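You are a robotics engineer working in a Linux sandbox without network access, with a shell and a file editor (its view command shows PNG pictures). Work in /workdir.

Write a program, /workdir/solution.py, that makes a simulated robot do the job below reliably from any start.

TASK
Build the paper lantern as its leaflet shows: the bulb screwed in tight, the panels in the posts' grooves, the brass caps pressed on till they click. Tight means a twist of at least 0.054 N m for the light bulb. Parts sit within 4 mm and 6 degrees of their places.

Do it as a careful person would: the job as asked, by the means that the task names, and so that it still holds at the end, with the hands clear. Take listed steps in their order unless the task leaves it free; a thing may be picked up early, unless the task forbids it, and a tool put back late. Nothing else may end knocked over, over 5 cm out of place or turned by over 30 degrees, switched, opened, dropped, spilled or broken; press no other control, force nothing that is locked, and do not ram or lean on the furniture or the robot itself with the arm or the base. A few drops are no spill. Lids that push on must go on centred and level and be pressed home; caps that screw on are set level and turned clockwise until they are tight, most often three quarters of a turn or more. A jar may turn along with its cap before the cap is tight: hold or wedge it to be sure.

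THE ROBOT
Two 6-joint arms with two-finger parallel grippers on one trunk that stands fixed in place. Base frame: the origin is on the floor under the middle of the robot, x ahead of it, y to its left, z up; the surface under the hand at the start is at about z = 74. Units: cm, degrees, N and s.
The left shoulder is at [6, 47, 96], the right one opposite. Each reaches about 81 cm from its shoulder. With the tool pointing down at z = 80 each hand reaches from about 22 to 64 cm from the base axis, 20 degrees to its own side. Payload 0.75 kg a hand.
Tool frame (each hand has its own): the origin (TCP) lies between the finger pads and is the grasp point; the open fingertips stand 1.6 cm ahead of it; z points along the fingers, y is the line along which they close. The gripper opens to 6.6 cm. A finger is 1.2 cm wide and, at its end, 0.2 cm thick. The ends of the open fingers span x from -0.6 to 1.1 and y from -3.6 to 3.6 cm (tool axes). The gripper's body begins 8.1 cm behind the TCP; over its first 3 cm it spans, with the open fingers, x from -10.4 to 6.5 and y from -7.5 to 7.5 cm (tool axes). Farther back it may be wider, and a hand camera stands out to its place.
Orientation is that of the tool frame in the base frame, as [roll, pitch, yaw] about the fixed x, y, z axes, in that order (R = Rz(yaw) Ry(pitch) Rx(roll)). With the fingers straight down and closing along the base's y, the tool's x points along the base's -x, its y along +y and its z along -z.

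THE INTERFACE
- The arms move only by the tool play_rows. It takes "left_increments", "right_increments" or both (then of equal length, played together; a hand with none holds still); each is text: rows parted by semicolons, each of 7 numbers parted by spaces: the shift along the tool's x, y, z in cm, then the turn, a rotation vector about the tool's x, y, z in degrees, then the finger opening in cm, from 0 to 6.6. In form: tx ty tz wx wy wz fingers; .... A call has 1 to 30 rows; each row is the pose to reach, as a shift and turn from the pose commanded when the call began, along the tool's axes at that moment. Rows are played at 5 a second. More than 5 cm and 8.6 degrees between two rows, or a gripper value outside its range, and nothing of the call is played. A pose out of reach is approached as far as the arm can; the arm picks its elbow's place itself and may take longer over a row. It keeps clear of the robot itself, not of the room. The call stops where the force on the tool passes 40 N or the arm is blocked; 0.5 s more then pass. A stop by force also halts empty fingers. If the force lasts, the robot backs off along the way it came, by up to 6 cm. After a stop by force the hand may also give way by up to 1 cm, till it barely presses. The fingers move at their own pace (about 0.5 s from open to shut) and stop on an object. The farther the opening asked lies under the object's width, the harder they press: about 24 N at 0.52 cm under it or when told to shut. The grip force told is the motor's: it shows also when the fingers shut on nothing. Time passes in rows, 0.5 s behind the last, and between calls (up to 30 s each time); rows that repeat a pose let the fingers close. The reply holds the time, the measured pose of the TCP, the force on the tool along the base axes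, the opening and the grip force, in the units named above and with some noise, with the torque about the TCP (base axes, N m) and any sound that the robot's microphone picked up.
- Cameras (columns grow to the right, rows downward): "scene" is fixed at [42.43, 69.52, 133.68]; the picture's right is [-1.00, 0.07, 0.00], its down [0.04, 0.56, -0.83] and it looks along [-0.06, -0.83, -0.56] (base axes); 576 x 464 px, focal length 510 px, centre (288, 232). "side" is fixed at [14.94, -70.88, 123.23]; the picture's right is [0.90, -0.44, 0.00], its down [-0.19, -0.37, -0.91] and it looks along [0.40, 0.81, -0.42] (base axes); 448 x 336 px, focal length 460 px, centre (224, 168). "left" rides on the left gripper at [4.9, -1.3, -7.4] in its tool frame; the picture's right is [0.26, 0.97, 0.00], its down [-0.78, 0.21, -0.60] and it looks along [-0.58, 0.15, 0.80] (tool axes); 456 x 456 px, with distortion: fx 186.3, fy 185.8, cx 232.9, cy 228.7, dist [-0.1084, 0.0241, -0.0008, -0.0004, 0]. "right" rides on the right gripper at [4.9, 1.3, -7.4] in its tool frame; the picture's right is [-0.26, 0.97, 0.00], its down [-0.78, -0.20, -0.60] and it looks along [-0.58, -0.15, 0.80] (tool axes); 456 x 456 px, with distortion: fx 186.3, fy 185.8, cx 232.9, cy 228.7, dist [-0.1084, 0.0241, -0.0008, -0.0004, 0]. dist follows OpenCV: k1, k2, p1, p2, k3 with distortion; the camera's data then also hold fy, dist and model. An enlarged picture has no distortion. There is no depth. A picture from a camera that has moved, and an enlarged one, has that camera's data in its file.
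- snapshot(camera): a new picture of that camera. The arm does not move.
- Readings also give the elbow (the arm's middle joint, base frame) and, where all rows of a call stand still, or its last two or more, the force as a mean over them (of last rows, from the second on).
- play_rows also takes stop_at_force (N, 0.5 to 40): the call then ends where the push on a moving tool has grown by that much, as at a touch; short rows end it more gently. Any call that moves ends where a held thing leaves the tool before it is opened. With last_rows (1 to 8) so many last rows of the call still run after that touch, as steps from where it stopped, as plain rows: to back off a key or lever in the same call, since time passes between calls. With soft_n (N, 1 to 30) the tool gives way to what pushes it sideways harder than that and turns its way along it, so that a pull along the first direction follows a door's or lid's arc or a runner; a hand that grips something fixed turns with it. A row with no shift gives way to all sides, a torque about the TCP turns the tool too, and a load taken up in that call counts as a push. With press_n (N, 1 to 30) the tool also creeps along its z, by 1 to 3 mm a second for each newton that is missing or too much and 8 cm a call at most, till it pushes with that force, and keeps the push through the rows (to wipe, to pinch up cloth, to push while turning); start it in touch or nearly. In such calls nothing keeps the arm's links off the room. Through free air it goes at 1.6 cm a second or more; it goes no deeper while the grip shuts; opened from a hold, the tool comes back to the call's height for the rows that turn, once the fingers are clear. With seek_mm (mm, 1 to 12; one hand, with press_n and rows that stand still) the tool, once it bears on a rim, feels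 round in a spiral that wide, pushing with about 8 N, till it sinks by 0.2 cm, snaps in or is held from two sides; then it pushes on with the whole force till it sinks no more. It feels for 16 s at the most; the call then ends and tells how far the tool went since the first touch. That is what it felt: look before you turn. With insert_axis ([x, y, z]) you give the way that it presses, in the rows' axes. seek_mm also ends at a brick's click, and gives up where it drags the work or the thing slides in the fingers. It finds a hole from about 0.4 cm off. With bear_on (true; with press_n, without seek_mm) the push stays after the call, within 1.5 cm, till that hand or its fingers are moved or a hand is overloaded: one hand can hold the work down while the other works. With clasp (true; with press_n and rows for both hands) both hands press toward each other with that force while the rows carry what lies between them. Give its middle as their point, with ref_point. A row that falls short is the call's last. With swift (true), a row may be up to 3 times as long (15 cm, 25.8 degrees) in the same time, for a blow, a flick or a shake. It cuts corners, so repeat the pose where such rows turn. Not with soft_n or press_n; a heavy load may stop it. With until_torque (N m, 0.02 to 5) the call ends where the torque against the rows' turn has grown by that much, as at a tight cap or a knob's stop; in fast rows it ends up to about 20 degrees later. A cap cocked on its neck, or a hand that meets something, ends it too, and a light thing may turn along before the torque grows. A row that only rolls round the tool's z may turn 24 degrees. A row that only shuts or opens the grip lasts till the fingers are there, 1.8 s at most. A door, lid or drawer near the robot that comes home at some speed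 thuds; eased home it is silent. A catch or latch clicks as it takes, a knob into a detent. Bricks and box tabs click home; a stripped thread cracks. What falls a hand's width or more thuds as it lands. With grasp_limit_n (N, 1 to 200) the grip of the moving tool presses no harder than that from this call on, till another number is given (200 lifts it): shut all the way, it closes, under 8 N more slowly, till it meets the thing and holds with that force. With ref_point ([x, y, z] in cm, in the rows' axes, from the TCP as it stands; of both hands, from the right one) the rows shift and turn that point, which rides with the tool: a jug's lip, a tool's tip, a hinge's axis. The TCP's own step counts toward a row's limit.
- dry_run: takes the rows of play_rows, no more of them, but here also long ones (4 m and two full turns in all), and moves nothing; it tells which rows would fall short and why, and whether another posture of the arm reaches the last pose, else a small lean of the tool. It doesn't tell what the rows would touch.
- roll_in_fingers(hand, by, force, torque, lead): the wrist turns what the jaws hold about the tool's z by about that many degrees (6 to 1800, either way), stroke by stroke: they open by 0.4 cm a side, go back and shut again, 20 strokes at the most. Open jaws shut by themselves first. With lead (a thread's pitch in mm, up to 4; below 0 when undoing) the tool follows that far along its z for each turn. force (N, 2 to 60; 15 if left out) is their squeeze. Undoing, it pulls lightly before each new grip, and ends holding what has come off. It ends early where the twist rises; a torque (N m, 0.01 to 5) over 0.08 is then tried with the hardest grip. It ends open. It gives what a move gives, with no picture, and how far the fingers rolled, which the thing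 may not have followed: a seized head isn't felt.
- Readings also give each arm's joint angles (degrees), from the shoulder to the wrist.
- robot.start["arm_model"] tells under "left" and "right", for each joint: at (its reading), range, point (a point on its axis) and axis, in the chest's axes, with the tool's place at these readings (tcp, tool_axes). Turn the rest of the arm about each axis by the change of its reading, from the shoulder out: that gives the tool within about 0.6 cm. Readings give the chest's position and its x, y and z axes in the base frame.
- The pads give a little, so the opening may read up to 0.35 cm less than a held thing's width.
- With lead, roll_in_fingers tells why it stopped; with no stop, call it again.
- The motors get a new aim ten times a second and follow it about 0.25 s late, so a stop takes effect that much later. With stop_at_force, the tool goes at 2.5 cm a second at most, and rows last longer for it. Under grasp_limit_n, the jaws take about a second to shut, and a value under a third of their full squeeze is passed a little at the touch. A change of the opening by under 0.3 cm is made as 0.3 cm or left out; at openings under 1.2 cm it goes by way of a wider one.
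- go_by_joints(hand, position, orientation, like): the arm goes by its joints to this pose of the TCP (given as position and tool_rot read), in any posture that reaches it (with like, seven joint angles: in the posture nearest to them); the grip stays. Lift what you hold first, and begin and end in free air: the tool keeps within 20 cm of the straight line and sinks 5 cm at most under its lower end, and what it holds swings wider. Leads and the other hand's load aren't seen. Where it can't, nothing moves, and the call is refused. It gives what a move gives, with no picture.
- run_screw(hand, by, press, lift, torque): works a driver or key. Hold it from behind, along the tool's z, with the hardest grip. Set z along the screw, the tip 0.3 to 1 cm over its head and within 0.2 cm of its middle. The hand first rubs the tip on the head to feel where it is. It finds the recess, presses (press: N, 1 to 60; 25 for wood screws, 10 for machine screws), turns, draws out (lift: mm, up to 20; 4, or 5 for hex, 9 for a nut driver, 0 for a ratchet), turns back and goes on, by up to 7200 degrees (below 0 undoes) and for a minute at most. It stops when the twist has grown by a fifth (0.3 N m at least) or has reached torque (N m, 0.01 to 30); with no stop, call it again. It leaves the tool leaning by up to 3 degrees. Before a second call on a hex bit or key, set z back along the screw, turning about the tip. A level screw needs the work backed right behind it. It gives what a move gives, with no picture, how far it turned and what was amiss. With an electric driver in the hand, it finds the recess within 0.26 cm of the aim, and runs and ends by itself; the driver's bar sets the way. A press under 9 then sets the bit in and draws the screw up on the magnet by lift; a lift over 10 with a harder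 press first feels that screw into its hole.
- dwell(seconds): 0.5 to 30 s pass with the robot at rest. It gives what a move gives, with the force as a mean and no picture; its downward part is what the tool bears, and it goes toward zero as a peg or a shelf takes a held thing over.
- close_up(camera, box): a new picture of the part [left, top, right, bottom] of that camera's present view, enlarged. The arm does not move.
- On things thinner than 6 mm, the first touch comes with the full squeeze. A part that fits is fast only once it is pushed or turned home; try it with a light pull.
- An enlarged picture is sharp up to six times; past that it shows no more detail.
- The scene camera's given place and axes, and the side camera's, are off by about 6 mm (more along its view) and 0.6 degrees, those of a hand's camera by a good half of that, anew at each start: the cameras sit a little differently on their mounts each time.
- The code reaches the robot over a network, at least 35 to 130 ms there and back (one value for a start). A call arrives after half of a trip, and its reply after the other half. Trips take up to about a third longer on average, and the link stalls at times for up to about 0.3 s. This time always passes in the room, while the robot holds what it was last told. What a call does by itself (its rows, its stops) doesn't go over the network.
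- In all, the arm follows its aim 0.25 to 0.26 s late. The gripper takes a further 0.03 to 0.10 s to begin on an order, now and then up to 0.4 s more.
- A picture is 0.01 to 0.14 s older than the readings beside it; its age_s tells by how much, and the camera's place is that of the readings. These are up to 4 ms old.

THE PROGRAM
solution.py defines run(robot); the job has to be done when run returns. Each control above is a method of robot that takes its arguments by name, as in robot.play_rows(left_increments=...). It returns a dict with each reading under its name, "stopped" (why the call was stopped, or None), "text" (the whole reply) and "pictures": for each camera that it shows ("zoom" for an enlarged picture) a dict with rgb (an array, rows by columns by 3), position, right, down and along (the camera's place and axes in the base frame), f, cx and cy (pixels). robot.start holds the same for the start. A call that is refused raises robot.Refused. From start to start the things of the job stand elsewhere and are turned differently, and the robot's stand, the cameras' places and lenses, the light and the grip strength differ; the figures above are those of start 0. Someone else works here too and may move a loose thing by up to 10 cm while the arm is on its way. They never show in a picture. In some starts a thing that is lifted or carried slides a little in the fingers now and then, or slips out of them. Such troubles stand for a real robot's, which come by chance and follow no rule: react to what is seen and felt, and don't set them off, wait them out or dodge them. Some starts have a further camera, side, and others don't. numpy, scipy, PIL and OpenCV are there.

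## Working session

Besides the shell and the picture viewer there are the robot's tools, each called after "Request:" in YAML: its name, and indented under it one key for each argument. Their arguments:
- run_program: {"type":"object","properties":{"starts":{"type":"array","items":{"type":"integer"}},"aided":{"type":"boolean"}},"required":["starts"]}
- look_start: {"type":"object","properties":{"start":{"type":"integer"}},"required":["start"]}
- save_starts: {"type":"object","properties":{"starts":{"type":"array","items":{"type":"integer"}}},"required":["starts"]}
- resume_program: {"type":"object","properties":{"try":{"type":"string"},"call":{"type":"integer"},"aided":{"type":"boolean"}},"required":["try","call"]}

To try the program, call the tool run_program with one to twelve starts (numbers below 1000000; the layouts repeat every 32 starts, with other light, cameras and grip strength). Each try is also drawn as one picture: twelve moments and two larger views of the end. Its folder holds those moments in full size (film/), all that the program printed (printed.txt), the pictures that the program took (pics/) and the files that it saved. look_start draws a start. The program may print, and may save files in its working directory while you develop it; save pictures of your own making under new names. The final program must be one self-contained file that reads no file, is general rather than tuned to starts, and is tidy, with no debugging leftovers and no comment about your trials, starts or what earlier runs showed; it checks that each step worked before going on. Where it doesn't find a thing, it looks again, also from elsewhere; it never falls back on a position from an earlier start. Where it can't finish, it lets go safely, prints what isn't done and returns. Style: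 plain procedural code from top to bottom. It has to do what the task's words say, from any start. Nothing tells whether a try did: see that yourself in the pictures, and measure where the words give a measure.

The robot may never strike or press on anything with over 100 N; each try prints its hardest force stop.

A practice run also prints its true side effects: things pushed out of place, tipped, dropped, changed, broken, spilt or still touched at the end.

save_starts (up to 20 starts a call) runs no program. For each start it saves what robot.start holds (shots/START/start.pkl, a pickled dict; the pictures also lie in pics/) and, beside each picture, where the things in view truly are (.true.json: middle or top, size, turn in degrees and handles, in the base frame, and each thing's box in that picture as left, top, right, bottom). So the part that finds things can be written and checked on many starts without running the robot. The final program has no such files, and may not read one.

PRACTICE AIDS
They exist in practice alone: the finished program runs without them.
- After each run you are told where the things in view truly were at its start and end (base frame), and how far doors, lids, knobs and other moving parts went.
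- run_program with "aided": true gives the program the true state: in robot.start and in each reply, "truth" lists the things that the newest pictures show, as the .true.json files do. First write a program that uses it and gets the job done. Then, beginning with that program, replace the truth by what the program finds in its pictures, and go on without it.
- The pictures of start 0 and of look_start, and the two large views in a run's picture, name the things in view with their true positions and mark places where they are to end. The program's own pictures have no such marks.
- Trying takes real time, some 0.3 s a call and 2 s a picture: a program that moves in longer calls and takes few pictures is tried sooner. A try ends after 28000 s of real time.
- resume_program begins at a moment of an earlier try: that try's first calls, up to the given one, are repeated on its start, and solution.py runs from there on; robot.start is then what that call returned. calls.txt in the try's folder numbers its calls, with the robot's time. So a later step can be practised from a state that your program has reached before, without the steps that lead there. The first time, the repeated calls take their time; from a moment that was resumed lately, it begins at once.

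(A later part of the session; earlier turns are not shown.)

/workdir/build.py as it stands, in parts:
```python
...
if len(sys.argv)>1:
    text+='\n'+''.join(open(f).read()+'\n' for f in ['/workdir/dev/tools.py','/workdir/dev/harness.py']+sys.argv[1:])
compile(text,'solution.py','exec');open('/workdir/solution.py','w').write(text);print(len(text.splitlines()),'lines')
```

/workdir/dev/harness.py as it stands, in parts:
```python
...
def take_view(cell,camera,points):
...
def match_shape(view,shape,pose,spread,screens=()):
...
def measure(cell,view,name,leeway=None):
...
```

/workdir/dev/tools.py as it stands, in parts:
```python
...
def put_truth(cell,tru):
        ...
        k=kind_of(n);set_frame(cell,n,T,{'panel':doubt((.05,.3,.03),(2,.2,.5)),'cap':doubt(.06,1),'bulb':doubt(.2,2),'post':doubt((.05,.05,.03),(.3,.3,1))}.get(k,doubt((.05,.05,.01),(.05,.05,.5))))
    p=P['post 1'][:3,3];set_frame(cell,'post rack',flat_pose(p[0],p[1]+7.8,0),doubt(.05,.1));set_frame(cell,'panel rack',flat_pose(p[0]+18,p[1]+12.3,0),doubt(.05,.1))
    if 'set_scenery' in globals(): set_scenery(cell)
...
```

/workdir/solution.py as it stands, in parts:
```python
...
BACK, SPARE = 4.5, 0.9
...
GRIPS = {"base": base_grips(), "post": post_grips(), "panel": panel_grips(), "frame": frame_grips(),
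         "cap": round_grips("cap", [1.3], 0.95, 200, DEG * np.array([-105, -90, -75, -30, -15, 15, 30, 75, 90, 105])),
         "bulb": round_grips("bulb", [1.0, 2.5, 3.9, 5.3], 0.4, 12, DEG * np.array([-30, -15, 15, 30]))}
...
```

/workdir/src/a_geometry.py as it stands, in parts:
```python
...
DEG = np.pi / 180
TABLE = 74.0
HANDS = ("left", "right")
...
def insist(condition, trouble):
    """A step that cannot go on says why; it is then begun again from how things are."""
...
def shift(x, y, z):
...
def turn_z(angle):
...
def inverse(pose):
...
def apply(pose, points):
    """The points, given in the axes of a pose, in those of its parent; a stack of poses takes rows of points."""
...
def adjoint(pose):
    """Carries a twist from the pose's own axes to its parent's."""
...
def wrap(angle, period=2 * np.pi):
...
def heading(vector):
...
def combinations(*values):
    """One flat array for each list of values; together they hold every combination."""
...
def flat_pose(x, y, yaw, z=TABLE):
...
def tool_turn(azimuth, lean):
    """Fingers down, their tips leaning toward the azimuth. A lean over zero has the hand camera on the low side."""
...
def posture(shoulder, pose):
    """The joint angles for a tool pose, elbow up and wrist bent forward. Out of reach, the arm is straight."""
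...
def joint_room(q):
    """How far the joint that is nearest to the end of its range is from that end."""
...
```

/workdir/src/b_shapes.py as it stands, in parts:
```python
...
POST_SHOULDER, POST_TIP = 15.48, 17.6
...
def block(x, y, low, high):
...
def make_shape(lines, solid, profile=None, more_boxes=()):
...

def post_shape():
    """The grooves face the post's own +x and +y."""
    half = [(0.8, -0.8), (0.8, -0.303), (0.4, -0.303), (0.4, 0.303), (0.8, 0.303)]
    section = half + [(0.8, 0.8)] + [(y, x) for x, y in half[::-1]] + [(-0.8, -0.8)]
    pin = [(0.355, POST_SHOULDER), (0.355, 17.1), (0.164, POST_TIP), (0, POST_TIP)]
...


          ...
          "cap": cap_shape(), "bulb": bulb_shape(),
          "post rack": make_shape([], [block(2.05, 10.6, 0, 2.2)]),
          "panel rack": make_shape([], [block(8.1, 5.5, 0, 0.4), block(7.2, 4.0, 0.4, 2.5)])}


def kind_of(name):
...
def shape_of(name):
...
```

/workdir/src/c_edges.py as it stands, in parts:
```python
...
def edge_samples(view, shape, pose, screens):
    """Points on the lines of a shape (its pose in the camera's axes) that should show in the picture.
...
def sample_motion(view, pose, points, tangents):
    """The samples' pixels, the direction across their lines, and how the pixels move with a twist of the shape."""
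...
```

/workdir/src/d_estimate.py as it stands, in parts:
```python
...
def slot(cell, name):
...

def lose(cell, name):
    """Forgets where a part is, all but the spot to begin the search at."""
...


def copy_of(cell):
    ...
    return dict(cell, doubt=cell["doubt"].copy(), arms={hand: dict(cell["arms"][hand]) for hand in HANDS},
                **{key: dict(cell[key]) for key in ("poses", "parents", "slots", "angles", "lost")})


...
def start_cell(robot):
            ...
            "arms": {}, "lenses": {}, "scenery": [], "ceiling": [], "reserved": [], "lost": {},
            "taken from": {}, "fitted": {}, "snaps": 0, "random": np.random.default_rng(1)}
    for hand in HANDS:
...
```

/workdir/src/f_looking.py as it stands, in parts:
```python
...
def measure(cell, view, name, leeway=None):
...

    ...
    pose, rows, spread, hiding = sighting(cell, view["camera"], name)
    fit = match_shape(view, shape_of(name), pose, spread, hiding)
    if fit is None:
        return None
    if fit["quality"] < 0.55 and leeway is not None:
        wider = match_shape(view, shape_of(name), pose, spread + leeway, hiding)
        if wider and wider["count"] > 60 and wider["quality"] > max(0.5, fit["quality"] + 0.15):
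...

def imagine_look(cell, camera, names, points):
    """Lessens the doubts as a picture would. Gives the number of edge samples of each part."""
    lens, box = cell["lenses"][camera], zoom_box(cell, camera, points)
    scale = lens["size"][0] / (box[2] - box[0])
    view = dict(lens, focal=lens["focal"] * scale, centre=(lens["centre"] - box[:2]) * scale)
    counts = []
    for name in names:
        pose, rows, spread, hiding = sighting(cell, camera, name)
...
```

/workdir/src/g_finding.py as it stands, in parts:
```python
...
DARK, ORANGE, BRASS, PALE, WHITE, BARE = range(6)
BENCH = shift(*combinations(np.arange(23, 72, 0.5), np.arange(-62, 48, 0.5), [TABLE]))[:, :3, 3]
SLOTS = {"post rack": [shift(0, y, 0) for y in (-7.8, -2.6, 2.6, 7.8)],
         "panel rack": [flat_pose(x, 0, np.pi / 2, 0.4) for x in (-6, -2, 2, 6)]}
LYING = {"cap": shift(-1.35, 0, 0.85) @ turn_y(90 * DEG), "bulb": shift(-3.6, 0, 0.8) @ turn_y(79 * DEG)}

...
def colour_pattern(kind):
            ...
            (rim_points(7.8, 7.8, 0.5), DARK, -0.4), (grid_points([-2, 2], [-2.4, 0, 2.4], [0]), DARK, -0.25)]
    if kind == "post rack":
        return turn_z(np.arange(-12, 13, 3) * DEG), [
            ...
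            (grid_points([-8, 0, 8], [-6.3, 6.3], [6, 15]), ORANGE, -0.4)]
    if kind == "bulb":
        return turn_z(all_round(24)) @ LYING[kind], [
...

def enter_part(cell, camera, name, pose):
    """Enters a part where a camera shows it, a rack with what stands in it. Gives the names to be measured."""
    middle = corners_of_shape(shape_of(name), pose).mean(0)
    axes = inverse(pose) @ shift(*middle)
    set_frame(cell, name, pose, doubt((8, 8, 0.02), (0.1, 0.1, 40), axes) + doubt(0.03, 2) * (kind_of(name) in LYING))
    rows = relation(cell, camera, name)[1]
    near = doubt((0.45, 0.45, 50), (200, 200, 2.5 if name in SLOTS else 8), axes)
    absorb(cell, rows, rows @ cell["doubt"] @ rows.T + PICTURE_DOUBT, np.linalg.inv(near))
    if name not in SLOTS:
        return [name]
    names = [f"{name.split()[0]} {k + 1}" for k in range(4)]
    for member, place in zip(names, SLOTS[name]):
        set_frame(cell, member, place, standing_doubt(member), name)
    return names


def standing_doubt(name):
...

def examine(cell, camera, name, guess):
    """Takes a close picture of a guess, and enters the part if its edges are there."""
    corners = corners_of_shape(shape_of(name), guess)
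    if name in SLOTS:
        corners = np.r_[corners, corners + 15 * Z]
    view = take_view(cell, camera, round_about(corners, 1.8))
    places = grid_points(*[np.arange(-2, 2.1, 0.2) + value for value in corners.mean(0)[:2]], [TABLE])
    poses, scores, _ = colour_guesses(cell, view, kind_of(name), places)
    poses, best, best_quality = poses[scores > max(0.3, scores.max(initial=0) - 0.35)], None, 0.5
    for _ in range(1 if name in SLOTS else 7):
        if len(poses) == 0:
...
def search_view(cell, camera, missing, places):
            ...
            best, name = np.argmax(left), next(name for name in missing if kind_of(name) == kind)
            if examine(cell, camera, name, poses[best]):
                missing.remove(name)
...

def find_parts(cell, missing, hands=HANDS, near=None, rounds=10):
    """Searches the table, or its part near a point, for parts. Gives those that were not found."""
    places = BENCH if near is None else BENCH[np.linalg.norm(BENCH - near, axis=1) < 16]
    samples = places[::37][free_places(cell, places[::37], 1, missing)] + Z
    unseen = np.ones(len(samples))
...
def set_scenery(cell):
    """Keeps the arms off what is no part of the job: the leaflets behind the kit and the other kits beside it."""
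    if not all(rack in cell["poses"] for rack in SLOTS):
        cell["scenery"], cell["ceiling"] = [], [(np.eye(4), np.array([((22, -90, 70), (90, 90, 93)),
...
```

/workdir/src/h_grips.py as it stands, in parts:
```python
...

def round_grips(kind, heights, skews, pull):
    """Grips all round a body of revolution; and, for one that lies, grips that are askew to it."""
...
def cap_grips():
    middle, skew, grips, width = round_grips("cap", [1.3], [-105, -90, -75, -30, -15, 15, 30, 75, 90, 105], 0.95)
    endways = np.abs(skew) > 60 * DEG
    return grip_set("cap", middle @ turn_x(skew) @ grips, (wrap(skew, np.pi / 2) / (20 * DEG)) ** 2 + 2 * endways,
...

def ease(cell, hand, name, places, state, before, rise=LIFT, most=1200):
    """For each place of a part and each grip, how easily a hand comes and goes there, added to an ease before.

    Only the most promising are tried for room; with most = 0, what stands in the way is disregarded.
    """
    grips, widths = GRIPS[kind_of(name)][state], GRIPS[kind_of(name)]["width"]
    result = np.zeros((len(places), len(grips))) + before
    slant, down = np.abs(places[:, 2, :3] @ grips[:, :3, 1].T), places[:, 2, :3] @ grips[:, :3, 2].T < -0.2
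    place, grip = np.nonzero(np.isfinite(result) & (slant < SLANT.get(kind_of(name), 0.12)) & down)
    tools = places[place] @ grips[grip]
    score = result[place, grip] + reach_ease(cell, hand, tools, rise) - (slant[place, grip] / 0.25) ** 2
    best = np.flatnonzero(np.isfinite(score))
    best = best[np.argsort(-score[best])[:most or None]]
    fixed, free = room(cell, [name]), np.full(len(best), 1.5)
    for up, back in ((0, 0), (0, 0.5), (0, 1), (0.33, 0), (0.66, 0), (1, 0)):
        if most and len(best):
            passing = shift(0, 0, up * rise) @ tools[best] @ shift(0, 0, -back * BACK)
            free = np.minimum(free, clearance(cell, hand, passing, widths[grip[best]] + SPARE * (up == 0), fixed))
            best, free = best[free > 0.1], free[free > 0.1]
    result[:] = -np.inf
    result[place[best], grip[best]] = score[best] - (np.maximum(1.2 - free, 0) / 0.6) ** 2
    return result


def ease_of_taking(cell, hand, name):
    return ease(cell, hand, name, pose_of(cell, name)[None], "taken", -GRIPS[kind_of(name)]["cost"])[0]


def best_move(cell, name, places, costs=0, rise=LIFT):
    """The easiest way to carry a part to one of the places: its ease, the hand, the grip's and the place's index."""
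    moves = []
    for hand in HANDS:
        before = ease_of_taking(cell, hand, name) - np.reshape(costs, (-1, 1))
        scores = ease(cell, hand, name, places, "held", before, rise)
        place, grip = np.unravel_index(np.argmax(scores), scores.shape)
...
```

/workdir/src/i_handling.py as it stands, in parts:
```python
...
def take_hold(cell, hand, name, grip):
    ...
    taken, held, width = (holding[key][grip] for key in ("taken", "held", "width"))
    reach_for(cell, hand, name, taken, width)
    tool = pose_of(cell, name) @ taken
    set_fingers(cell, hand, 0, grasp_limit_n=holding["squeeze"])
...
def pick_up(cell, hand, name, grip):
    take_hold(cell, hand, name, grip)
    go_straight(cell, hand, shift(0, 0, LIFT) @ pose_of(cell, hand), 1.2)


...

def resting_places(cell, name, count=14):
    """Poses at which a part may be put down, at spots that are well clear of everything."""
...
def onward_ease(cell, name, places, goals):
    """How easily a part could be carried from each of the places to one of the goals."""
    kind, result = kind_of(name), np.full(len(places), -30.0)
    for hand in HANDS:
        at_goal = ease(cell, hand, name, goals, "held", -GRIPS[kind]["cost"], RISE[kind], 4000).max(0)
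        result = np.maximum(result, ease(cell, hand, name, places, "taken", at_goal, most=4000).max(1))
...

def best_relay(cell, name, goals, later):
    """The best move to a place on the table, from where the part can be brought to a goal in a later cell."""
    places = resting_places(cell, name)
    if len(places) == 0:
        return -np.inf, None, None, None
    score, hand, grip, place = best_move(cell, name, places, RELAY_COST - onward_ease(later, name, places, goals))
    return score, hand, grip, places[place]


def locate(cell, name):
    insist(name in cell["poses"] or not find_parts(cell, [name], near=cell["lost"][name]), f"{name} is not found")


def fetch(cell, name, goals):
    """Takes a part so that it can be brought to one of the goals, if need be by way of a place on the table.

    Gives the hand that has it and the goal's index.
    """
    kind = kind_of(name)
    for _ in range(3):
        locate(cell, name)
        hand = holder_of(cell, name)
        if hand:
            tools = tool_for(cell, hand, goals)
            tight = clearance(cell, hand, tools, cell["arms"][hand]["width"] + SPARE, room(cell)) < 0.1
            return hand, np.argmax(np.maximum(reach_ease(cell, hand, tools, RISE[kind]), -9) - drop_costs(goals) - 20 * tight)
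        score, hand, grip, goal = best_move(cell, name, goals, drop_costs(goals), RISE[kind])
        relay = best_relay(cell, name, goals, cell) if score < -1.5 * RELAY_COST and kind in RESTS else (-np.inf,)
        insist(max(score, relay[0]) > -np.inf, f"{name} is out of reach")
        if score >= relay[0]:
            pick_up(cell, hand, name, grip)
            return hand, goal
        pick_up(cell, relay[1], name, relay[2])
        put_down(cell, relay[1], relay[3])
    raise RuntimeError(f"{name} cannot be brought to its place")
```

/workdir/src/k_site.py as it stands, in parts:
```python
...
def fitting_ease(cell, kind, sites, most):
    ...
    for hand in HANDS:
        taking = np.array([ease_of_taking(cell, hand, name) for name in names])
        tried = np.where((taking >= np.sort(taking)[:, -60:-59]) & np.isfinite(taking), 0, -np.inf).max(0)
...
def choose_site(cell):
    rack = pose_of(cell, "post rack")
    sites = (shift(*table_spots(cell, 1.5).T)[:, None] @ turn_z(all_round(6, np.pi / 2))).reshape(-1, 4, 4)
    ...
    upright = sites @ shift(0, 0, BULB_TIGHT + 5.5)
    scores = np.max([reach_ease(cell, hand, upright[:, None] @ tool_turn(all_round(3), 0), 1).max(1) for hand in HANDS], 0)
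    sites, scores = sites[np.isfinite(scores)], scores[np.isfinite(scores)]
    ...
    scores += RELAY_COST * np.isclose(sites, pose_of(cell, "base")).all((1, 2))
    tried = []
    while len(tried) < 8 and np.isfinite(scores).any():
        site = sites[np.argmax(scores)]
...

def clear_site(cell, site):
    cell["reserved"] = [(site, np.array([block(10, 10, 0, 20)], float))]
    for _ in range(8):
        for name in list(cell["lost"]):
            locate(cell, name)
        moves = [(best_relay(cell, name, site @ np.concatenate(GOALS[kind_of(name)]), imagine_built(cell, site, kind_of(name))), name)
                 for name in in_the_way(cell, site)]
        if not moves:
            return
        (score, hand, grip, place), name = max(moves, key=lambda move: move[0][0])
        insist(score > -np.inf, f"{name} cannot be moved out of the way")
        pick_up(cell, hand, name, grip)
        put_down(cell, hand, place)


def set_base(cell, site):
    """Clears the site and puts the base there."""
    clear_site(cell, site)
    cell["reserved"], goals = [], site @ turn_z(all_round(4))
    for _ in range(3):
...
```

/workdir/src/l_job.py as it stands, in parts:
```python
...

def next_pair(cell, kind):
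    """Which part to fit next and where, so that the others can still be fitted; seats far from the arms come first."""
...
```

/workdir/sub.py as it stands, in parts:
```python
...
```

View /tmp/m.png

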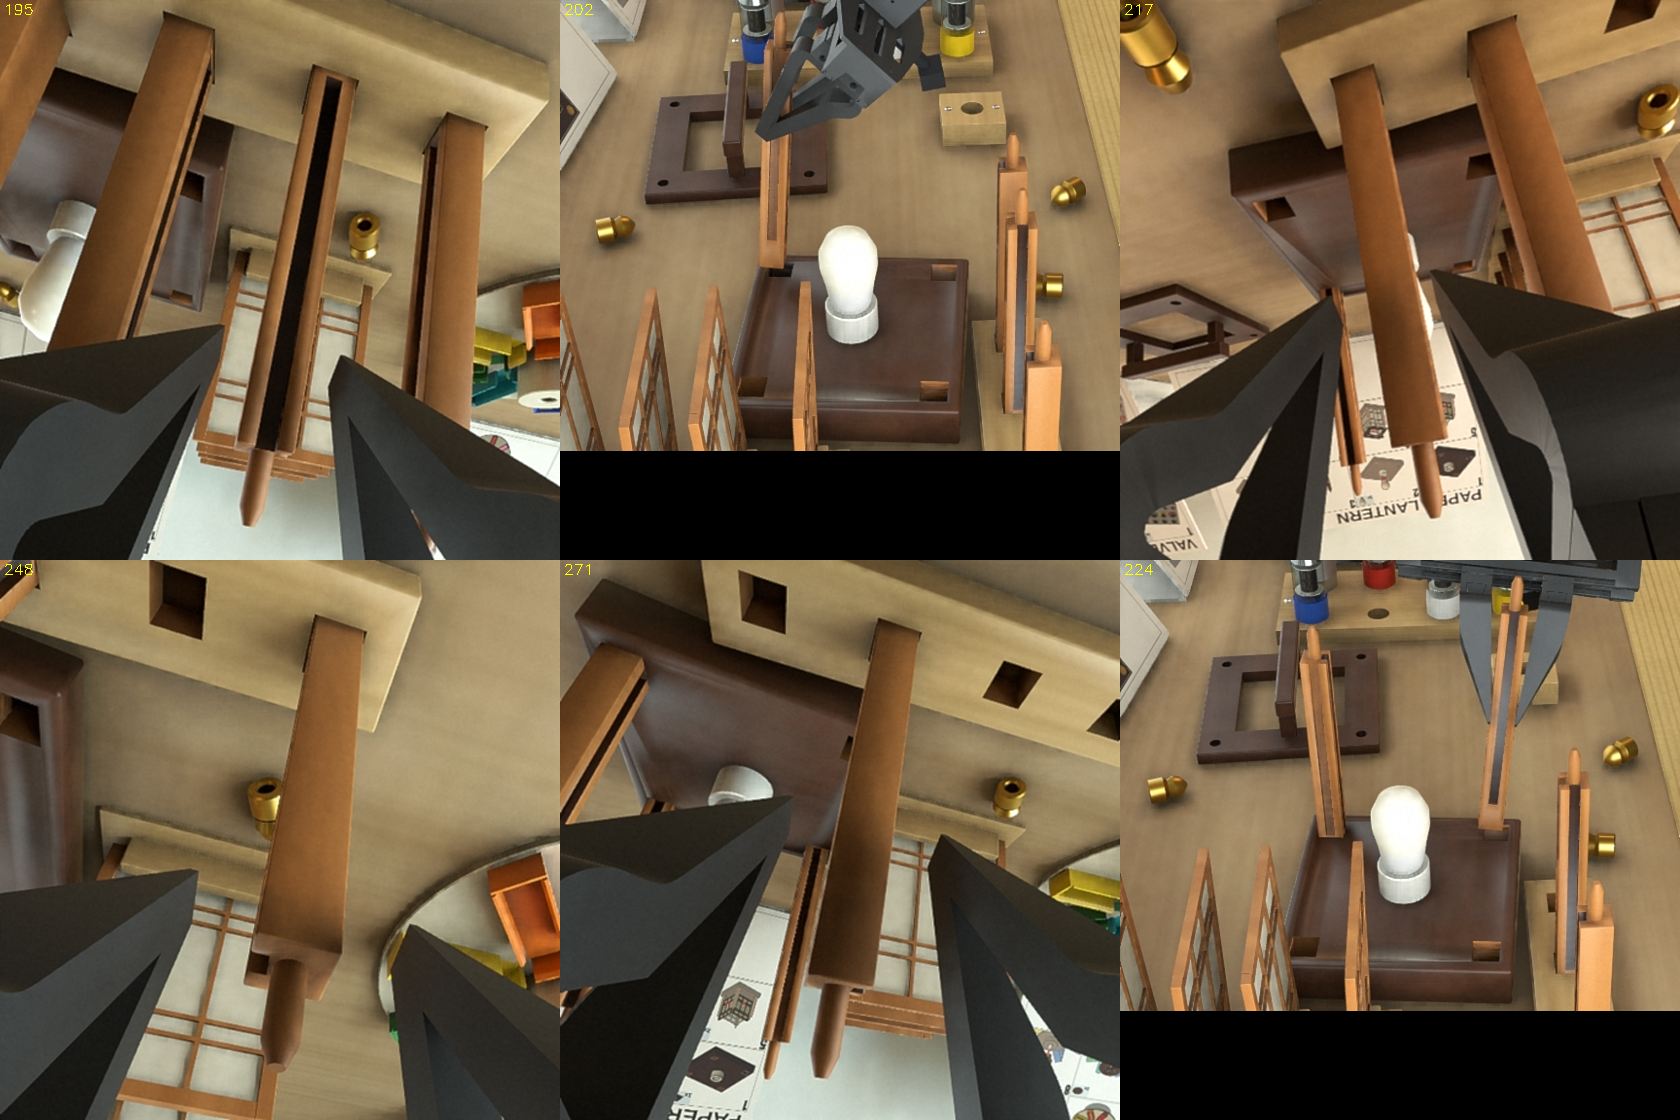

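```bash
cd /workdir && python3 - <<'EOF'
from sub import *
# ---- shapes
sub('b_','''def post_shape():
    """The grooves face the post's own +x and +y."""
    half = [(0.8, -0.8), (0.8, -0.303), (0.4, -0.303), (0.4, 0.303), (0.8, 0.303)]
''','''def post_shape(grooved=True):
    """The grooves face the post's own +x and +y."""
    half = [(0.8, -0.8)] + grooved * [(0.8, -0.303), (0.4, -0.303), (0.4, 0.303), (0.8, 0.303)]
''')
sub('b_','''          "post rack": make_shape([], [block(2.05, 10.6, 0, 2.2)]),
          "panel rack": make_shape([], [block(8.1, 5.5, 0, 0.4), block(7.2, 4.0, 0.4, 2.5)])}
''','''          "racks": make_shape([], [block(2.05, 10.6, 0, 2.2), ((9.9, -1, 0), (26.1, 10, 0.4)),
                                   ((10.8, 0.5, 0.4), (25.2, 8.5, 2.5))])}
PLAIN_POST = post_shape(False)
GROOVE_LIPS = make_shape([((0.8, y, 2.5), (0.8, y, POST_SHOULDER), X, X) for y in (-0.303, 0.303)], [])
''')
# ---- estimate
sub('d_','''            "taken from": {}, "fitted": {}, "snaps": 0,''','''            "unread": {}, "tried": [], "taken from": {}, "fitted": {}, "snaps": 0,''')
sub('d_','("poses", "parents", "slots", "angles", "lost")','("poses", "parents", "slots", "angles", "lost", "unread")')
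sub('d_','''def lose(cell, name):''','''def turn_frame(cell, name, angle):
    """Gives a frame new axes, turned about its z."""
    place, carry = slot(cell, name), adjoint(turn_z(-angle))
    cell["poses"][name] = cell["poses"][name] @ turn_z(angle)
    cell["doubt"][place, :] = carry @ cell["doubt"][place, :]
    cell["doubt"][:, place] = cell["doubt"][:, place] @ carry.T


def lose(cell, name):''')
# ---- looking
sub('f_','''    fit = match_shape(view, shape_of(name), pose, spread, hiding)
''','''    shape = PLAIN_POST if name in cell["unread"] else shape_of(name)
    fit = match_shape(view, shape, pose, spread, hiding)
''')
sub('f_','wider = match_shape(view, shape_of(name), pose','wider = match_shape(view, shape, pose')
sub('f_','''    lens, box = cell["lenses"][camera], zoom_box(cell, camera, points)
    scale = lens["size"][0] / (box[2] - box[0])
    view = dict(lens, focal=lens["focal"] * scale, centre=(lens["centre"] - box[:2]) * scale)
    counts = []
''','''    view, counts = imagine_view(cell, camera, points), []
''')
sub('f_','''def imagine_look(''','''def imagine_view(cell, camera, points):
    lens, box = cell["lenses"][camera], zoom_box(cell, camera, points)
    scale = lens["size"][0] / (box[2] - box[0])
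    return dict(lens, focal=lens["focal"] * scale, centre=(lens["centre"] - box[:2]) * scale)


def imagine_look(''')
# ---- finding
sub('g_','''SLOTS = {"post rack": [shift(0, y, 0) for y in (-7.8, -2.6, 2.6, 7.8)],
         "panel rack": [flat_pose(x, 0, np.pi / 2, 0.4) for x in (-6, -2, 2, 6)]}
''','''SLOTS = {**{f"post {k + 1}": shift(0, y, 0) for k, y in enumerate((-7.8, -2.6, 2.6, 7.8))},
         **{f"panel {k + 1}": flat_pose(x, 4.5, np.pi / 2, 0.4) for k, x in enumerate((12, 16, 20, 24))}}
''')
sub('g_','''BENCH = shift(*combinations(np.arange(23, 72, 0.5), np.arange(-62, 48, 0.5), [TABLE]))[:, :3, 3]
''','')
t=open('/workdir/src/g_finding.py').read()
a=t.index('    if kind == "post rack":');b=t.index('    if kind == "bulb":')
t=t[:a]+'''    if kind == "racks":
        slots = [12, 16, 20, 24]
        return turn_z(np.arange(-6, 7, 2) * DEG), [
            (grid_points([0], [2.6, -2.6, 7.8, -7.8], [12, 3.5, 6, 9, 15]), ORANGE, 0.7),
            (grid_points([-2.4, 0, 2.4], [-10.4, -5.2, 0, 5.2, 10.4], [6, 14]), ORANGE, -0.3),
            (np.r_[grid_points(slots, [2.2, 4.5, 6.8], [13.5]), grid_points(slots, [-0.1, 9.1], [4, 8, 12])], ORANGE, 0.6),
            (grid_points([10, 18, 26], [-1.8, 10.8], [6, 15]), ORANGE, -0.2)]
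'''+t[b:]
open('/workdir/src/g_finding.py','w').write(t)
setfn('g_','enter_part','''
def enter_part(cell, camera, name, pose):
    """Enters a part where a camera shows it, the racks with what stands in them. Gives the names to be measured."""
    middle = corners_of_shape(shape_of(name), pose).mean(0)
    axes = inverse(pose) @ shift(*middle)
    set_frame(cell, name, pose, doubt((8, 8, 0.02), (0.1, 0.1, 40), axes) + doubt(0.03, 2) * (kind_of(name) in LYING))
    rows = relation(cell, camera, name)[1]
    near = doubt((0.45, 0.45, 50), (200, 200, 2 if name == "racks" else 8), axes)
    absorb(cell, rows, rows @ cell["doubt"] @ rows.T + PICTURE_DOUBT, np.linalg.inv(near))
    if name != "racks":
        return [name]
    for member, place in SLOTS.items():
        set_frame(cell, member, place, standing_doubt(member), name)
    cell["unread"] = {post: np.zeros(2) for post in parts(cell, "post")}
    return list(SLOTS)
''')
sub('g_','''    if name in SLOTS:
        corners = np.r_[corners, corners + 15 * Z]
    view = take_view(cell, camera, round_about(corners, 1.8))
    places = grid_points(*[np.arange(-2, 2.1, 0.2) + value for value in corners.mean(0)[:2]], [TABLE])
''','''    view = take_view(cell, camera, round_about(np.r_[corners, corners + 15 * Z * (name == "racks")], 1.8))
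    places = grid_points(*[np.arange(-2, 2.1, 0.2) + value for value in spot[:2]], [TABLE])
''')
sub('g_','def examine(cell, camera, name, guess):','def examine(cell, camera, name, guess, spot):')
sub('g_','if examine(cell, camera, name, poses[best]):','if examine(cell, camera, name, poses[best], spots[best]):')
sub('g_','range(1 if name in SLOTS else 7)','range(1 if name == "racks" else 7)')
sub('g_','''def find_parts(''','''def bench(cell):
    """The places on the table where a part of the kit may be."""
    if "racks" in cell["poses"]:
        return apply(pose_of(cell, "racks"), grid_points(np.arange(-11, 34, 0.5), np.arange(-46, 28, 0.5), [0]))
    return grid_points(np.arange(23, 72, 0.5), np.arange(-62, 48, 0.5), [TABLE])


def find_parts(''')
sub('g_','''    places = BENCH if near is None else BENCH[np.linalg.norm(BENCH - near, axis=1) < 16]
''','''    places = bench(cell)
    places = places if near is None else places[np.linalg.norm(places - near, axis=1) < 16]
''')
sub('g_','if not all(rack in cell["poses"] for rack in SLOTS):','if "racks" not in cell["poses"]:')
sub('g_','rack = pose_of(cell, "post rack")','rack = pose_of(cell, "racks")')
sub('i_','pose_of(cell, "post rack")','pose_of(cell, "racks")')
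sub('k_','pose_of(cell, "post rack")','pose_of(cell, "racks")')
open('/workdir/src/g_finding.py','a').write('''

# ---------------------------------------------------------------- which way the posts' grooves face
# Of two opposite sides of a post, just one is grooved. So each side that is seen tells about one axis.

def lips_in_view(cell, view, name):
    """For each side of a post, the pixels where a groove's lips would show, and the directions across them."""
    pose, _, _, hiding = sighting(cell, view["camera"], name)
    sides = []
    for turn in turn_z(all_round(4)):
        side = pose @ turn
        points, tangents, _ = edge_samples(view, GROOVE_LIPS, side, [(turn.T @ body, boxes) for body, boxes in hiding])
        eye = inverse(side)[:3, 3]
        width = 0.6 * np.cos(heading(eye)) * view["focal"][0] / np.linalg.norm(eye - 9 * Z)
        keep = np.full(len(points), width > 3.5 and abs(heading(eye)) < 60 * DEG)
        sides.append(sample_motion(view, side, points[keep], tangents[keep])[:2])
    return sides


def note_grooves(cell, view, name):
    """Adds a picture's evidence on a post's grooves; with enough of it, turns the post's axes to face them."""
    signs = cell["unread"][name].copy()
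    for k, (pixels, normals) in enumerate(lips_in_view(cell, view, name)):
        if len(pixels):
            shown = (edge_gaps(view, pixels, normals, pixels) < 1.6).mean()
            signs[k % 2] += np.clip((shown - 0.35) / 0.25, -1, 1) * min(len(pixels) / 50, 1) * (1 if k < 2 else -1)
    cell["unread"][name] = signs
    if np.abs(signs).min() > 0.7:
        turn_frame(cell, name, heading(np.sign(signs)) - np.pi / 4)
        del cell["unread"][name]


def read_grooves(cell):
    for _ in range(8):
        posts = list(cell["unread"])
        if not posts:
            return
        shown = round_about(np.concatenate([corners_of(cell, post) for post in posts]), 0.5)
        options = [(hand, q) for hand in HANDS for q in viewpoints(cell, hand, shown.mean(0), (16, 36), 3, count=25)]
        worth = []
        for hand, q in options:
            trial = imagine_at(cell, hand, q)
            view = imagine_view(trial, hand + " camera", shown)
            worth.append(sum(min(len(pixels) / 60, 1) * (abs(cell["unread"][post][k % 2]) < 0.7) for post in posts
                             for k, (pixels, _) in enumerate(lips_in_view(trial, view, post))) - joint_travel(cell, hand, q) / 200)
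        hand, q = options[np.argmax(worth)] if options else (None, None)
        if hand and travel(cell, hand, q, hold=1):
            view = take_view(cell, hand + " camera", shown)
            for post in [post for post in posts if measure(cell, view, post, leeway_of(cell, post))]:
                note_grooves(cell, view, post)
    insist(not cell["unread"], "the grooves of the posts are not seen")
''')
# ---- grips
setfn('h_','ease','''
def ease(cell, hand, name, places, state, before, rise=LIFT, most=1200):
    """For each place of a part and each grip, how easily a hand comes and goes there, added to an ease before.

    Only the most promising are tried for room; with most = 0, what stands in the way is disregarded.
    """
    grips, widths = GRIPS[kind_of(name)][state], GRIPS[kind_of(name)]["width"]
    if holder_of(cell, name):
        grips, widths = inverse(cell["poses"][name])[None], np.array([cell["arms"][hand]["width"]])
    result = np.zeros((len(places), len(grips))) + before
    slant, down = np.abs(places[:, 2, :3] @ grips[:, :3, 1].T), places[:, 2, :3] @ grips[:, :3, 2].T < -0.2
    place, grip = np.nonzero(np.isfinite(result) & down & (slant < (0.6 if len(grips) == 1 else SLANT.get(kind_of(name), 0.12))))
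    tools = places[place] @ grips[grip]
    score = result[place, grip] + reach_ease(cell, hand, tools, rise) - (slant[place, grip] / 0.25) ** 2
    best = np.flatnonzero(np.isfinite(score))
    best = best[np.argsort(-score[best])[:most or None]]
    fixed, free = room(cell, [name]), np.full(len(best), 1.5)
    for up, back in ((0, 0), (0, 0.5), (0, 1), (0.33, 0), (0.66, 0), (1, 0)):
        if most and len(best):
            passing = shift(0, 0, up * rise) @ tools[best] @ shift(0, 0, -back * BACK)
            free = np.minimum(free, clearance(cell, hand, passing, widths[grip[best]] + SPARE * (up == 0), fixed))
            best, free = best[free > 0.1], free[free > 0.1]
    result[:] = -np.inf
    result[place[best], grip[best]] = score[best] - (np.maximum(1.2 - free, 0) / 0.6) ** 2
    return result
''')
setfn('h_','ease_of_taking','''
def ease_of_taking(cell, hand, name):
    """For each grip, how easily a hand takes a part where it is. Grips like those tried before count less."""
    if holder_of(cell, name):
        return np.array([0 if holder_of(cell, name) == hand else -np.inf])
    grips, pose = GRIPS[kind_of(name)], pose_of(cell, name)
    repeats = sum(np.linalg.norm((pose @ grips["taken"] - tool) * (3, 3, 3, 1), axis=(1, 2)) < 2
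                  for by, tool in cell["tried"] if by == hand and np.linalg.norm((tool - pose)[:3, 3]) < 15)
    return ease(cell, hand, name, pose[None], "taken", -grips["cost"] - 3 * repeats)[0]
''')
sub('h_','[-105, -90, -75, -30, -15, 15, 30, 75, 90, 105]','np.r_[-120:-14:15, 15:121:15]')
sub('h_','endways = np.abs(skew) > 60 * DEG','endways = np.abs(skew) > 50 * DEG')
sub('h_','''def round_grips(kind, heights, skews, pull):''','''def round_grips(kind, heights, skews, pull):''')
# ---- handling
sub('i_','''    reach_for(cell, hand, name, taken, width)
''','''    cell["tried"] = cell["tried"][-3:] + [(hand, pose_of(cell, name) @ taken)]
    reach_for(cell, hand, name, taken, width)
''')
sub('i_','''    go_straight(cell, hand, shift(0, 0, LIFT) @ pose_of(cell, hand), 1.2)
''','''    go_straight(cell, hand, shift(0, 0, LIFT) @ pose_of(cell, hand), 1.2, hold=1)
    line_up(cell, hand, None, shape_of(name)["boxes"][0], 0.25)
    cell["tried"] = []
''')
sub('i_','''    kind, result = kind_of(name), np.full(len(places), -30.0)
''','''    kind, result = kind_of(name), np.full(len(places), -30.0)
    cell = dict(cell, parents={**cell["parents"], name: None})
''')
setfn('i_','fetch','''
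def fetch(cell, name, goals):
    """Takes a part so that it can be brought to one of the goals, if need be by way of a place on the table.

    Gives the hand that has it and the goal's index.
    """
    kind = kind_of(name)
    for _ in range(10):
        locate(cell, name)
        holder = holder_of(cell, name)
        score, hand, grip, goal = best_move(cell, name, goals, drop_costs(goals), RISE[kind])
        relay = best_relay(cell, name, goals, cell) if score < -1.5 * RELAY_COST and kind in RESTS else (-np.inf,)
        if holder and relay[0] > score:
            put_down(cell, holder, relay[3])
        elif holder and score > -np.inf:
            return holder, goal
        elif holder:
            tools = tool_for(cell, holder, goals)
            free = clearance(cell, holder, tools, cell["arms"][holder]["width"], room(cell))
            return holder, np.argmax(np.minimum(free, 0.5) + joint_room(posture(shoulder(cell, holder), tools)))
        else:
            score, hand, grip = max((score, hand, grip), relay[:3], key=lambda move: move[0])
            insist(score > -np.inf, f"{name} is out of reach")
            pick_up(cell, hand, name, grip)
    raise RuntimeError(f"{name} cannot be brought to its place")
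''')
# ---- site
t=open('/workdir/src/k_site.py').read()
a=t.index('    tried = []\n');b=t.index('def clear_site')
t=t[:a]+'''    best, best_ease = None, -np.inf
    for _ in range(40):
        if not scores.max(initial=-np.inf) - 7 > best_ease:
            break
        site = sites[np.argmax(scores)]
        best_ease, best = max((best_ease, best), (site_ease(cell, site), site), key=lambda pair: pair[0])
        turns = np.abs(wrap(heading(sites[:, :3, 0]) - heading(site[:3, 0]), np.pi / 2))
        scores[np.linalg.norm(sites[:, :2, 3] - site[:2, 3], axis=1) + 10 * turns < 4] = -np.inf
    insist(best is not None, "there is no site within reach")
    return best


'''+t[b:]
open('/workdir/src/k_site.py','w').write(t)
sub('k_','''        pick_up(cell, hand, name, grip)
        put_down(cell, hand, place)
''','''        if holder_of(cell, name):
            put_down(cell, hand, place)
        else:
            pick_up(cell, hand, name, grip)
''')
sub('k_','for _ in range(8):\n        for name in list','for _ in range(16):\n        for name in list')
sub('k_','''                 for name in in_the_way(cell, site)]''','''                 for name in [name for name in parts(cell, *GOALS) if holder_of(cell, name)] or in_the_way(cell, site)]''')
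# ---- job
sub('l_','''def next_pair(''','''def find(cell, names):
    missing = find_parts(cell, [name for name in names if name not in cell["poses"]])
    insist(not missing, " and ".join(missing) + " not found")


def survey(cell):
    """Finds the kit, and learns from the base where the hands and the cameras really are."""
    persist(cell, find, ["racks", "base"])
    for hand in HANDS:
        persist(cell, calibrate, hand)
        travel(cell, hand, PARKED[hand])
    set_scenery(cell)
    persist(cell, read_grooves)
    park(cell)
    persist(cell, find, KIT)
    set_scenery(cell)


def next_pair(''')
sub('/workdir/dev/tools.py',"set_frame(cell,'post rack',flat_pose(p[0],p[1]+7.8,0),doubt(.05,.1));set_frame(cell,'panel rack',flat_pose(p[0]+18,p[1]+12.3,0),doubt(.05,.1))","set_frame(cell,'racks',flat_pose(p[0],p[1]+7.8,0),doubt(.05,.1))")
EOF
./mockall 4 8 14 12 | cut -c1-1300
```

```text
4 t22 len292 SITE (45.5,6.5|0) -19.6 t6 L:base(15,-12)>[46,6](15,-90) !! Trouble: bulb is out of reach. x !! Stopped: a step has failed again and again. !! Not done: bulb,post,panel,frame,cap.
8 t123 len2914 SITE (59.0,-34.5|75) -30.0 t99 R:frame(10,-89)>[30,-26](10,120) R:base(0,-118)>[59,-34](0,163) R:bulb(-19,-156)>(60,-60) stroke 180 R:post 1(30,90)>(30,-15) R:post 3(30,0)>(30,-15) R:post 2(30,90)>(30,-15) R:post 4(30,0)>(30,75) R:panel 1(-20,90)>(-20,75) R:panel 2(30,90)>(30,-15) R:panel 3(-50,90)>(-50,75) R:panel 4(60,90)>(60,-15) R:frame(10,120)>(10,75) R:cap 3(40,172)>(-50,75) R:cap 3(20,0)>(20,0) R:cap 4(20,78)>(-70,30) R:cap 4(0,-15)>(0,-20) R:cap 2(-30,53)>(60,75) R:cap 2(10,0)>(10,0) R:cap 1(20,148)>(-70,-60) R:cap 1(0,75)>(0,39) !! The lantern is built.
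12 t155 len3636 SITE (40.5,-4.5|0) -31.3 t77 R:cap 4(-40,114)>[42,-20](50,-30) R:cap 2(0,171)>[39,-19](0,118) R:base(30,45)>[40,-4](30,75) R:bulb(-32,-101)>(50,90) stroke 180 L:post 4(30,180)>(30,-90) L:post 3(30,-90)>(30,0) R:post 1(20,90)>(20,90) R:post 2(30,0)>(30,90) L:panel 3(-30,-90)>(-30,-90) L:panel 2(-30,-90)>(-30,0) L:panel 4(-50,-90)>(-50,-90) R:panel 1(50,90)>(50,0) R:frame(10,82)>(10,0) R:cap 4(-10,135)>(-10,135) R:cap 4(0,-90)>(0,-139) L:cap 3(30,-143)>(-60,-105) L:cap 3(20,-45)>(20,-45) R:cap 2(40,15)>(-50,-15) L:cap 2(0,0)>(0,-43) R:cap 1(-10,87)>[53,-24](-10,-120) R:cap 1(20,45)>(-70,30) R:cap 1(0,90)>(0,71) !! The lantern is built.
14 t175 len3993 SITE (30.0,-9.0|0) -28.3 t80 R:cap 2(-10,115)>[27,-22](-10,180) R:cap 2(-10,180)>[44,-13](-10,90) R:cap 3(-10,-138)>[27,-24](-10,180) R:base(15,43)>[30,-9](15,135) R:bulb(29,-67)>(-50,90) stroke 150 L:post 4(30,180)>(30,-90) L:post 3(30,180)>(30,0) L:post 1(10,90)>(10,0) R:post 2(30,0)>(30,90) L:panel 2(-20,-90) LIMIT j3 -4 LIMIT j3 -4>(-20,-90) L:panel 3(-30,-90)>(-30,0) L:panel 4(-40,-90)>(-40,-90) R:panel 1(50,90)>(50,0) R:frame(10,7)>(10,-180) L:cap 1(-20,-176)>(70,-135) R:cap 1(0,90)>(0,131) R:cap 2(20,-120)>(-70,30) R:cap 2(0,90)>(0,72) L:cap 4(50,-51)>(-40,-45) L:cap 4(0,180)>(0,-97) R:cap 3(0,180)>[52,-22](0,37) R:cap 3(20,-105)>(-70,135) R:cap 3(0,0)>(0,25) !! The lantern is built.
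```

```bash
cd /workdir && python3 - <<'EOF'
from sub import *
setfn('h_','reach_ease','''
def reach_ease(cell, hand, tools, rise, least_elbow=35 * DEG):
    """How far from the limits of its joints an arm is at these tool poses, above them and behind them."""
    qs = posture(shoulder(cell, hand), np.array([tools, shift(0, 0, rise) @ tools, tools @ shift(0, 0, -BACK)]))
    bend = np.minimum(joint_room(qs), qs[..., 2] - least_elbow).min(0) / DEG
    lean = np.arccos(np.clip(-tools[..., 2, 2], -1, 1)) / DEG
    return np.where((bend > 1) & (lean < 78), -(np.maximum(15 - bend, 0) / 8) ** 2 - (lean / 70) ** 4, -np.inf)
''')
sub('h_','''    score = result[place, grip] + reach_ease(cell, hand, tools, rise) - (slant[place, grip] / 0.25) ** 2
''','''    reach = reach_ease(cell, hand, tools, rise, 25 * DEG if state == "taken" else 35 * DEG)
    score = result[place, grip] + reach - (slant[place, grip] / 0.25) ** 2
''')
sub('h_','def reach_ease(cell, hand, tools, rise, least_elbow=35 * DEG):','def reach_ease(cell, hand, tools, rise, least_elbow):')
sub('k_','tool_turn(all_round(3), 0), 1)','tool_turn(all_round(3), 0), 1, 35 * DEG)')
setfn('i_','resting_places','''
def resting_places(cell, name, margin):
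    """Some poses at which a part may be put down, a margin away from everything else."""
    spots, rests = cell["random"].permutation(table_spots(cell, 1.5)), RESTS[kind_of(name)]
    fixed = box_list(cell["scenery"] + loose_bodies(cell, [name]) + cell["reserved"])
    size = np.abs(corners_of_shape(shape_of(name), rests[0])[:, :2]).max()
    chosen = np.zeros((0, 3))
    for spot in spots[gaps([(shift(*spots.T), np.array([block(0.1, 0.1, 0, 3)]))], fixed, 15.0) > size + margin]:
        if len(chosen) < 16 and np.all(np.linalg.norm(chosen - spot, axis=1) > 3.5):
            chosen = np.r_[chosen, [spot]]
    places = (shift(*chosen.T)[:, None] @ rests).reshape(-1, 4, 4)
    return places[gaps([(places, shape_of(name)["boxes"])], fixed) > margin] if len(places) else places
''')
setfn('i_','best_relay','''
def best_relay(cell, name, goals, later):
    """The best move to a place on the table, from where the part can be brought to a goal in a later cell."""
    best = -np.inf, None, None, None
    for margin in (4, 2.5, 1.5, 1.2, 1):
        places = resting_places(cell, name, margin)
        if len(places) and best[0] < -14:
            score, hand, grip, k = best_move(cell, name, places, RELAY_COST - onward_ease(later, name, places, goals))
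            best = max(best, (score, hand, grip, places[k]), key=lambda move: move[0])
    return best
''')
sub('k_','''    for _ in range(40):
        if not scores.max(initial=-np.inf) - 7 > best_ease:
''','''    for count in range(40):
        if not scores.max(initial=-np.inf) - 7 > best_ease or (count >= 10 and best_ease > -40):
''')
EOF
./mockall 4 8 14 1 | cut -c1-1300
```

```text
1 t29 len95 SITE (54.5,-37.5|75) -32.0 t25 !! Trouble: frame cannot be moved out of the way. x !! Stopped: a step has failed again and again. !! Not done: bulb,post,panel,frame,cap.
4 t113 len3448 SITE (45.5,6.5|0) -24.1 t5 L:base(15,-12)>[46,6](15,-90) !! Trouble: bulb is out of reach. L:bulb(-30,-11)>[57,0](-30,-31) L:bulb(-30,-31)>[59,3](-30,-1) L:bulb(-30,-1) LIMIT j2 -8 LIMIT j2 -13 CLOSE 0.2 in hover LIMIT j2 -13 CLOSE 0.2 in set_bulb LIMIT j2 -13 CLOSE 0.2 in set_bulb LIMIT j2 -13 CLOSE 0.2 in set_bulb LIMIT j2 -14 CLOSE -0.2 in ease_in>(-80,45) LIMIT j2 -14 CLOSE -1.0 in let_go stroke 100 LIMIT j2 -13 CLOSE -0.7 in reach_for L:post 3(40,0)>(40,0) R:post 1(40,0)>(40,90) L:post 2(20,90)>(20,-90) L:post 4(30,-90)>(30,-90) L:panel 3(-20,-90)>(-20,-90) L:panel 2(-20,-90)>(-20,0) L:panel 1(-50,-90)>(-50,-90) L:panel 4(-50,-90)>(-50,0) R:frame(50,-4)>(50,90) R:cap 3(30,-68)>(-60,-15) L:cap 3(10,-60)>(10,-60) L:cap 4(-20,-126)>(70,-30) L:cap 4(0,90)>(0,-11) L:cap 1(20,-66)>(-70,-105) L:cap 1(10,-45)>(10,-45) R:cap 2(0,-149)>[30,-9](0,174) R:cap 2(40,90)>(-50,75) R:cap 2(30,60)>(30,60) !! The lantern is built.
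8 t89 len3330 SITE (45.5,-13.5|0) -35.3 t29 R:cap 3(50,127)>[30,-30](-40,180) R:base(0,-13)>[46,-14](0,149) R:bulb(-19,-156)>(60,60) stroke 110 R:post 3(30,0)>(30,90) R:post 1(30,180)>(30,0) R:post 2(30,90)>(30,0) R:post 4(30,0)>(30,90) R:panel 1(-20,90)>(-20,0) R:panel 2(-30,90)>(-30,90) R:panel 3(40,90)>(40,0) L:panel 4(-60,-90)>(-60,-90) R:frame(10,-89)>(10,0) R:cap 3(10,150)>(10,45) R:cap 3(0,90)>(0,47) L:cap 1(20,163)>(-70,-30) R:cap 1(0,90)>(0,79) R:cap 2(-30,53)>(60,75) R:cap 2(0,180)>(0,-157) L:cap 4(-10,-117)>[42,2](-10,-150) L:cap 4(30,0)>(-60,-75) R:cap 4(-10,30)>(-10,30) !! The lantern is built.
14 t160 len3566 SITE (30.0,-9.0|0) -33.6 t23 R:cap 2(-10,115)>[48,-13](-10,90) R:cap 3(-10,-138)>[44,-13](-10,90) R:base(15,43)>[30,-9](15,135) R:bulb(29,-67)>(-50,90) stroke 150 L:post 4(30,180)>(30,-90) L:post 3(30,180)>(30,0) R:post 1(10,90)>(10,0) R:post 2(30,0)>(30,90) L:panel 3(-30,-90)>(-30,-90) L:panel 4(-40,-90)>(-40,0) L:panel 2(-40,-90)>(-40,-90) R:panel 1(50,90)>(50,0) R:frame(10,7)>(10,-180) L:cap 1(-20,-176)>(70,-120) R:cap 1(0,90)>(0,131) R:cap 2(20,-75)>(-70,120) R:cap 2(0,0)>(0,25) R:cap 3(20,-120)>(-70,30) R:cap 3(0,90)>(0,72) L:cap 4(50,-51)>(-40,-45) L:cap 4(0,180)>(0,-97) !! The lantern is built.
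```

```bash
cd /workdir && python3 - <<'EOF'
from sub import *
setfn('i_','onward_ease','''
def onward_ease(cell, name, places, goals, before):
    """How easily a part could get from each of the places to a goal, at once or by way of one more place."""
    kind, results = kind_of(name), []
    cell = dict(cell, parents={**cell["parents"], name: None})
    for hand in HANDS:
        at_goal = ease(cell, hand, name, goals, "held", -GRIPS[kind]["cost"], RISE[kind], 3000).max(0)
        for grips in (at_goal, -GRIPS[kind]["cost"] - 4 * RELAY_COST):
            results.append(ease(cell, hand, name, places, "taken", before[:, None] + grips).max(1))
    return np.max(results, 0)
''')
setfn('i_','best_relay','''
def best_relay(cell, name, goals, later):
    """The best move to a place on the table, from where the part can be brought to a goal in a later cell."""
    best, taking = (-np.inf, None, None, None), [ease_of_taking(cell, hand, name) for hand in HANDS]
    for margin in (4, 2.5, 1.5, 1.2, 1):
        places = resting_places(cell, name, margin)
        if len(places) and best[0] < max(np.max(taking), -30) - 3 * RELAY_COST:
            putting = np.array([ease(cell, hand, name, places, "held", before, most=3000) for hand, before in zip(HANDS, taking)])
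            scores = onward_ease(later, name, places, goals, putting.max((0, 2))) - RELAY_COST
            k = np.argmax(scores)
            hand, grip = np.unravel_index(np.argmax(putting[:, k]), putting[:, k].shape)
            best = max(best, (scores[k], HANDS[hand], grip, places[k]), key=lambda move: move[0])
    return best
''')
setfn('k_','site_ease','''
def best_clearing(cell, name, site):
    """The best move that takes a part off a site."""
    kept_free = dict(cell, reserved=[(site, np.array([block(9, 9, 0, 20)], float))])
    return best_relay(kept_free, name, site @ np.concatenate(GOALS[kind_of(name)]), imagine_built(cell, site, kind_of(name)))


def site_ease(cell, site):
    clear = copy_of(cell)
    moved = in_the_way(cell, site)
    result = sum(max(best_taking(cell, name), -60) - RELAY_COST for name in moved)
    result -= 60 * ("frame" in moved and best_clearing(cell, "frame", site)[0] == -np.inf)
    for name in moved:
        del clear["poses"][name]
    for name in parts(clear, "bulb", "frame", "cap"):
        result += max(best_taking(imagine_built(clear, site, kind_of(name)), name), -60) / 2
    if not np.allclose(site, pose_of(cell, "base")):
        result += max(best_move(clear, "base", site @ turn_z(all_round(4)))[0], -2 * RELAY_COST) - RELAY_COST
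    over = site @ shift(0, 0, BULB_TIGHT + 6.5)
    result -= 60 * (max(free_stroke(imagine_built(clear, site, "bulb"), hand, over)[0] for hand in HANDS) < 50 * DEG)
    return result + sum(fitting_ease(imagine_built(clear, site, kind), kind, site[None], 1200)[0] for kind in ("post", "panel"))
''')
setfn('k_','clear_site','''
def clear_site(cell, site):
    for _ in range(16):
        for name in list(cell["lost"]):
            locate(cell, name)
        names = [name for name in parts(cell, *GOALS) if holder_of(cell, name)] or in_the_way(cell, site)
        if not names:
            return
        (score, hand, grip, place), name = max(((best_clearing(cell, name, site), name) for name in names),
                                               key=lambda move: move[0][0])
        insist(score > -np.inf, f"{name} cannot be moved out of the way")
        if holder_of(cell, name):
            put_down(cell, hand, place)
        else:
            pick_up(cell, hand, name, grip)
''')
sub('k_','cell["reserved"], goals = [], site @ turn_z(all_round(4))','goals = site @ turn_z(all_round(4))')
EOF
./mockall 4 1 | cut -c1-1300
```

```text
1 t119 len3139 SITE (45.5,-15.0|0) -40.5 t78 R:cap 1(-40,102)>[30,-22](50,180) R:base(0,-177)>[46,-15](0,-114) R:bulb(1,-109)>[27,-32](1,0) R:bulb(-29,180)>(50,75) stroke 180 R:post 3(30,0)>(30,90) R:post 2(30,0)>(30,90) R:post 1(30,0)>(30,0) R:post 4(30,0)>(30,90) R:panel 1(20,90)>(20,0) R:panel 2(-30,90)>(-30,0) L:panel 3(-60,-90)>(-60,-90) R:panel 4(-60,90)>(-60,90) R:frame(10,-112)>(10,0) R:cap 1(10,-30)>(10,135) R:cap 1(0,180)>(0,-150) R:cap 4(40,127)>(-50,-30) R:cap 4(10,45)>(10,45) R:cap 2(-40,170)>(50,15) R:cap 2(0,-90)>(0,-17) L:cap 3(-20,-90)>(70,-30) R:cap 3(0,-90)>(0,37) !! The lantern is built.
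4 t82 len3448 SITE (45.5,6.5|0) -24.1 t5 L:base(15,-12)>[46,6](15,-90) !! Trouble: bulb is out of reach. L:bulb(-30,-11)>[57,0](-30,-31) L:bulb(-30,-31)>[59,3](-30,-1) L:bulb(-30,-1) LIMIT j2 -8 LIMIT j2 -13 CLOSE 0.2 in hover LIMIT j2 -13 CLOSE 0.2 in set_bulb LIMIT j2 -13 CLOSE 0.2 in set_bulb LIMIT j2 -13 CLOSE 0.2 in set_bulb LIMIT j2 -14 CLOSE -0.2 in ease_in>(-80,45) LIMIT j2 -14 CLOSE -1.0 in let_go stroke 100 LIMIT j2 -13 CLOSE -0.7 in reach_for L:post 3(40,0)>(40,0) R:post 1(40,0)>(40,90) L:post 2(20,90)>(20,-90) L:post 4(30,-90)>(30,-90) L:panel 3(-20,-90)>(-20,-90) L:panel 2(-20,-90)>(-20,0) L:panel 1(-50,-90)>(-50,-90) L:panel 4(-50,-90)>(-50,0) R:frame(50,-4)>(50,90) R:cap 3(30,-68)>(-60,-15) L:cap 3(10,-60)>(10,-60) L:cap 4(-20,-126)>(70,-30) L:cap 4(0,90)>(0,-11) L:cap 1(20,-66)>(-70,-105) L:cap 1(10,-45)>(10,-45) R:cap 2(0,-149)>[30,-9](0,174) R:cap 2(40,90)>(-50,75) R:cap 2(30,60)>(30,60) !! The lantern is built.
```

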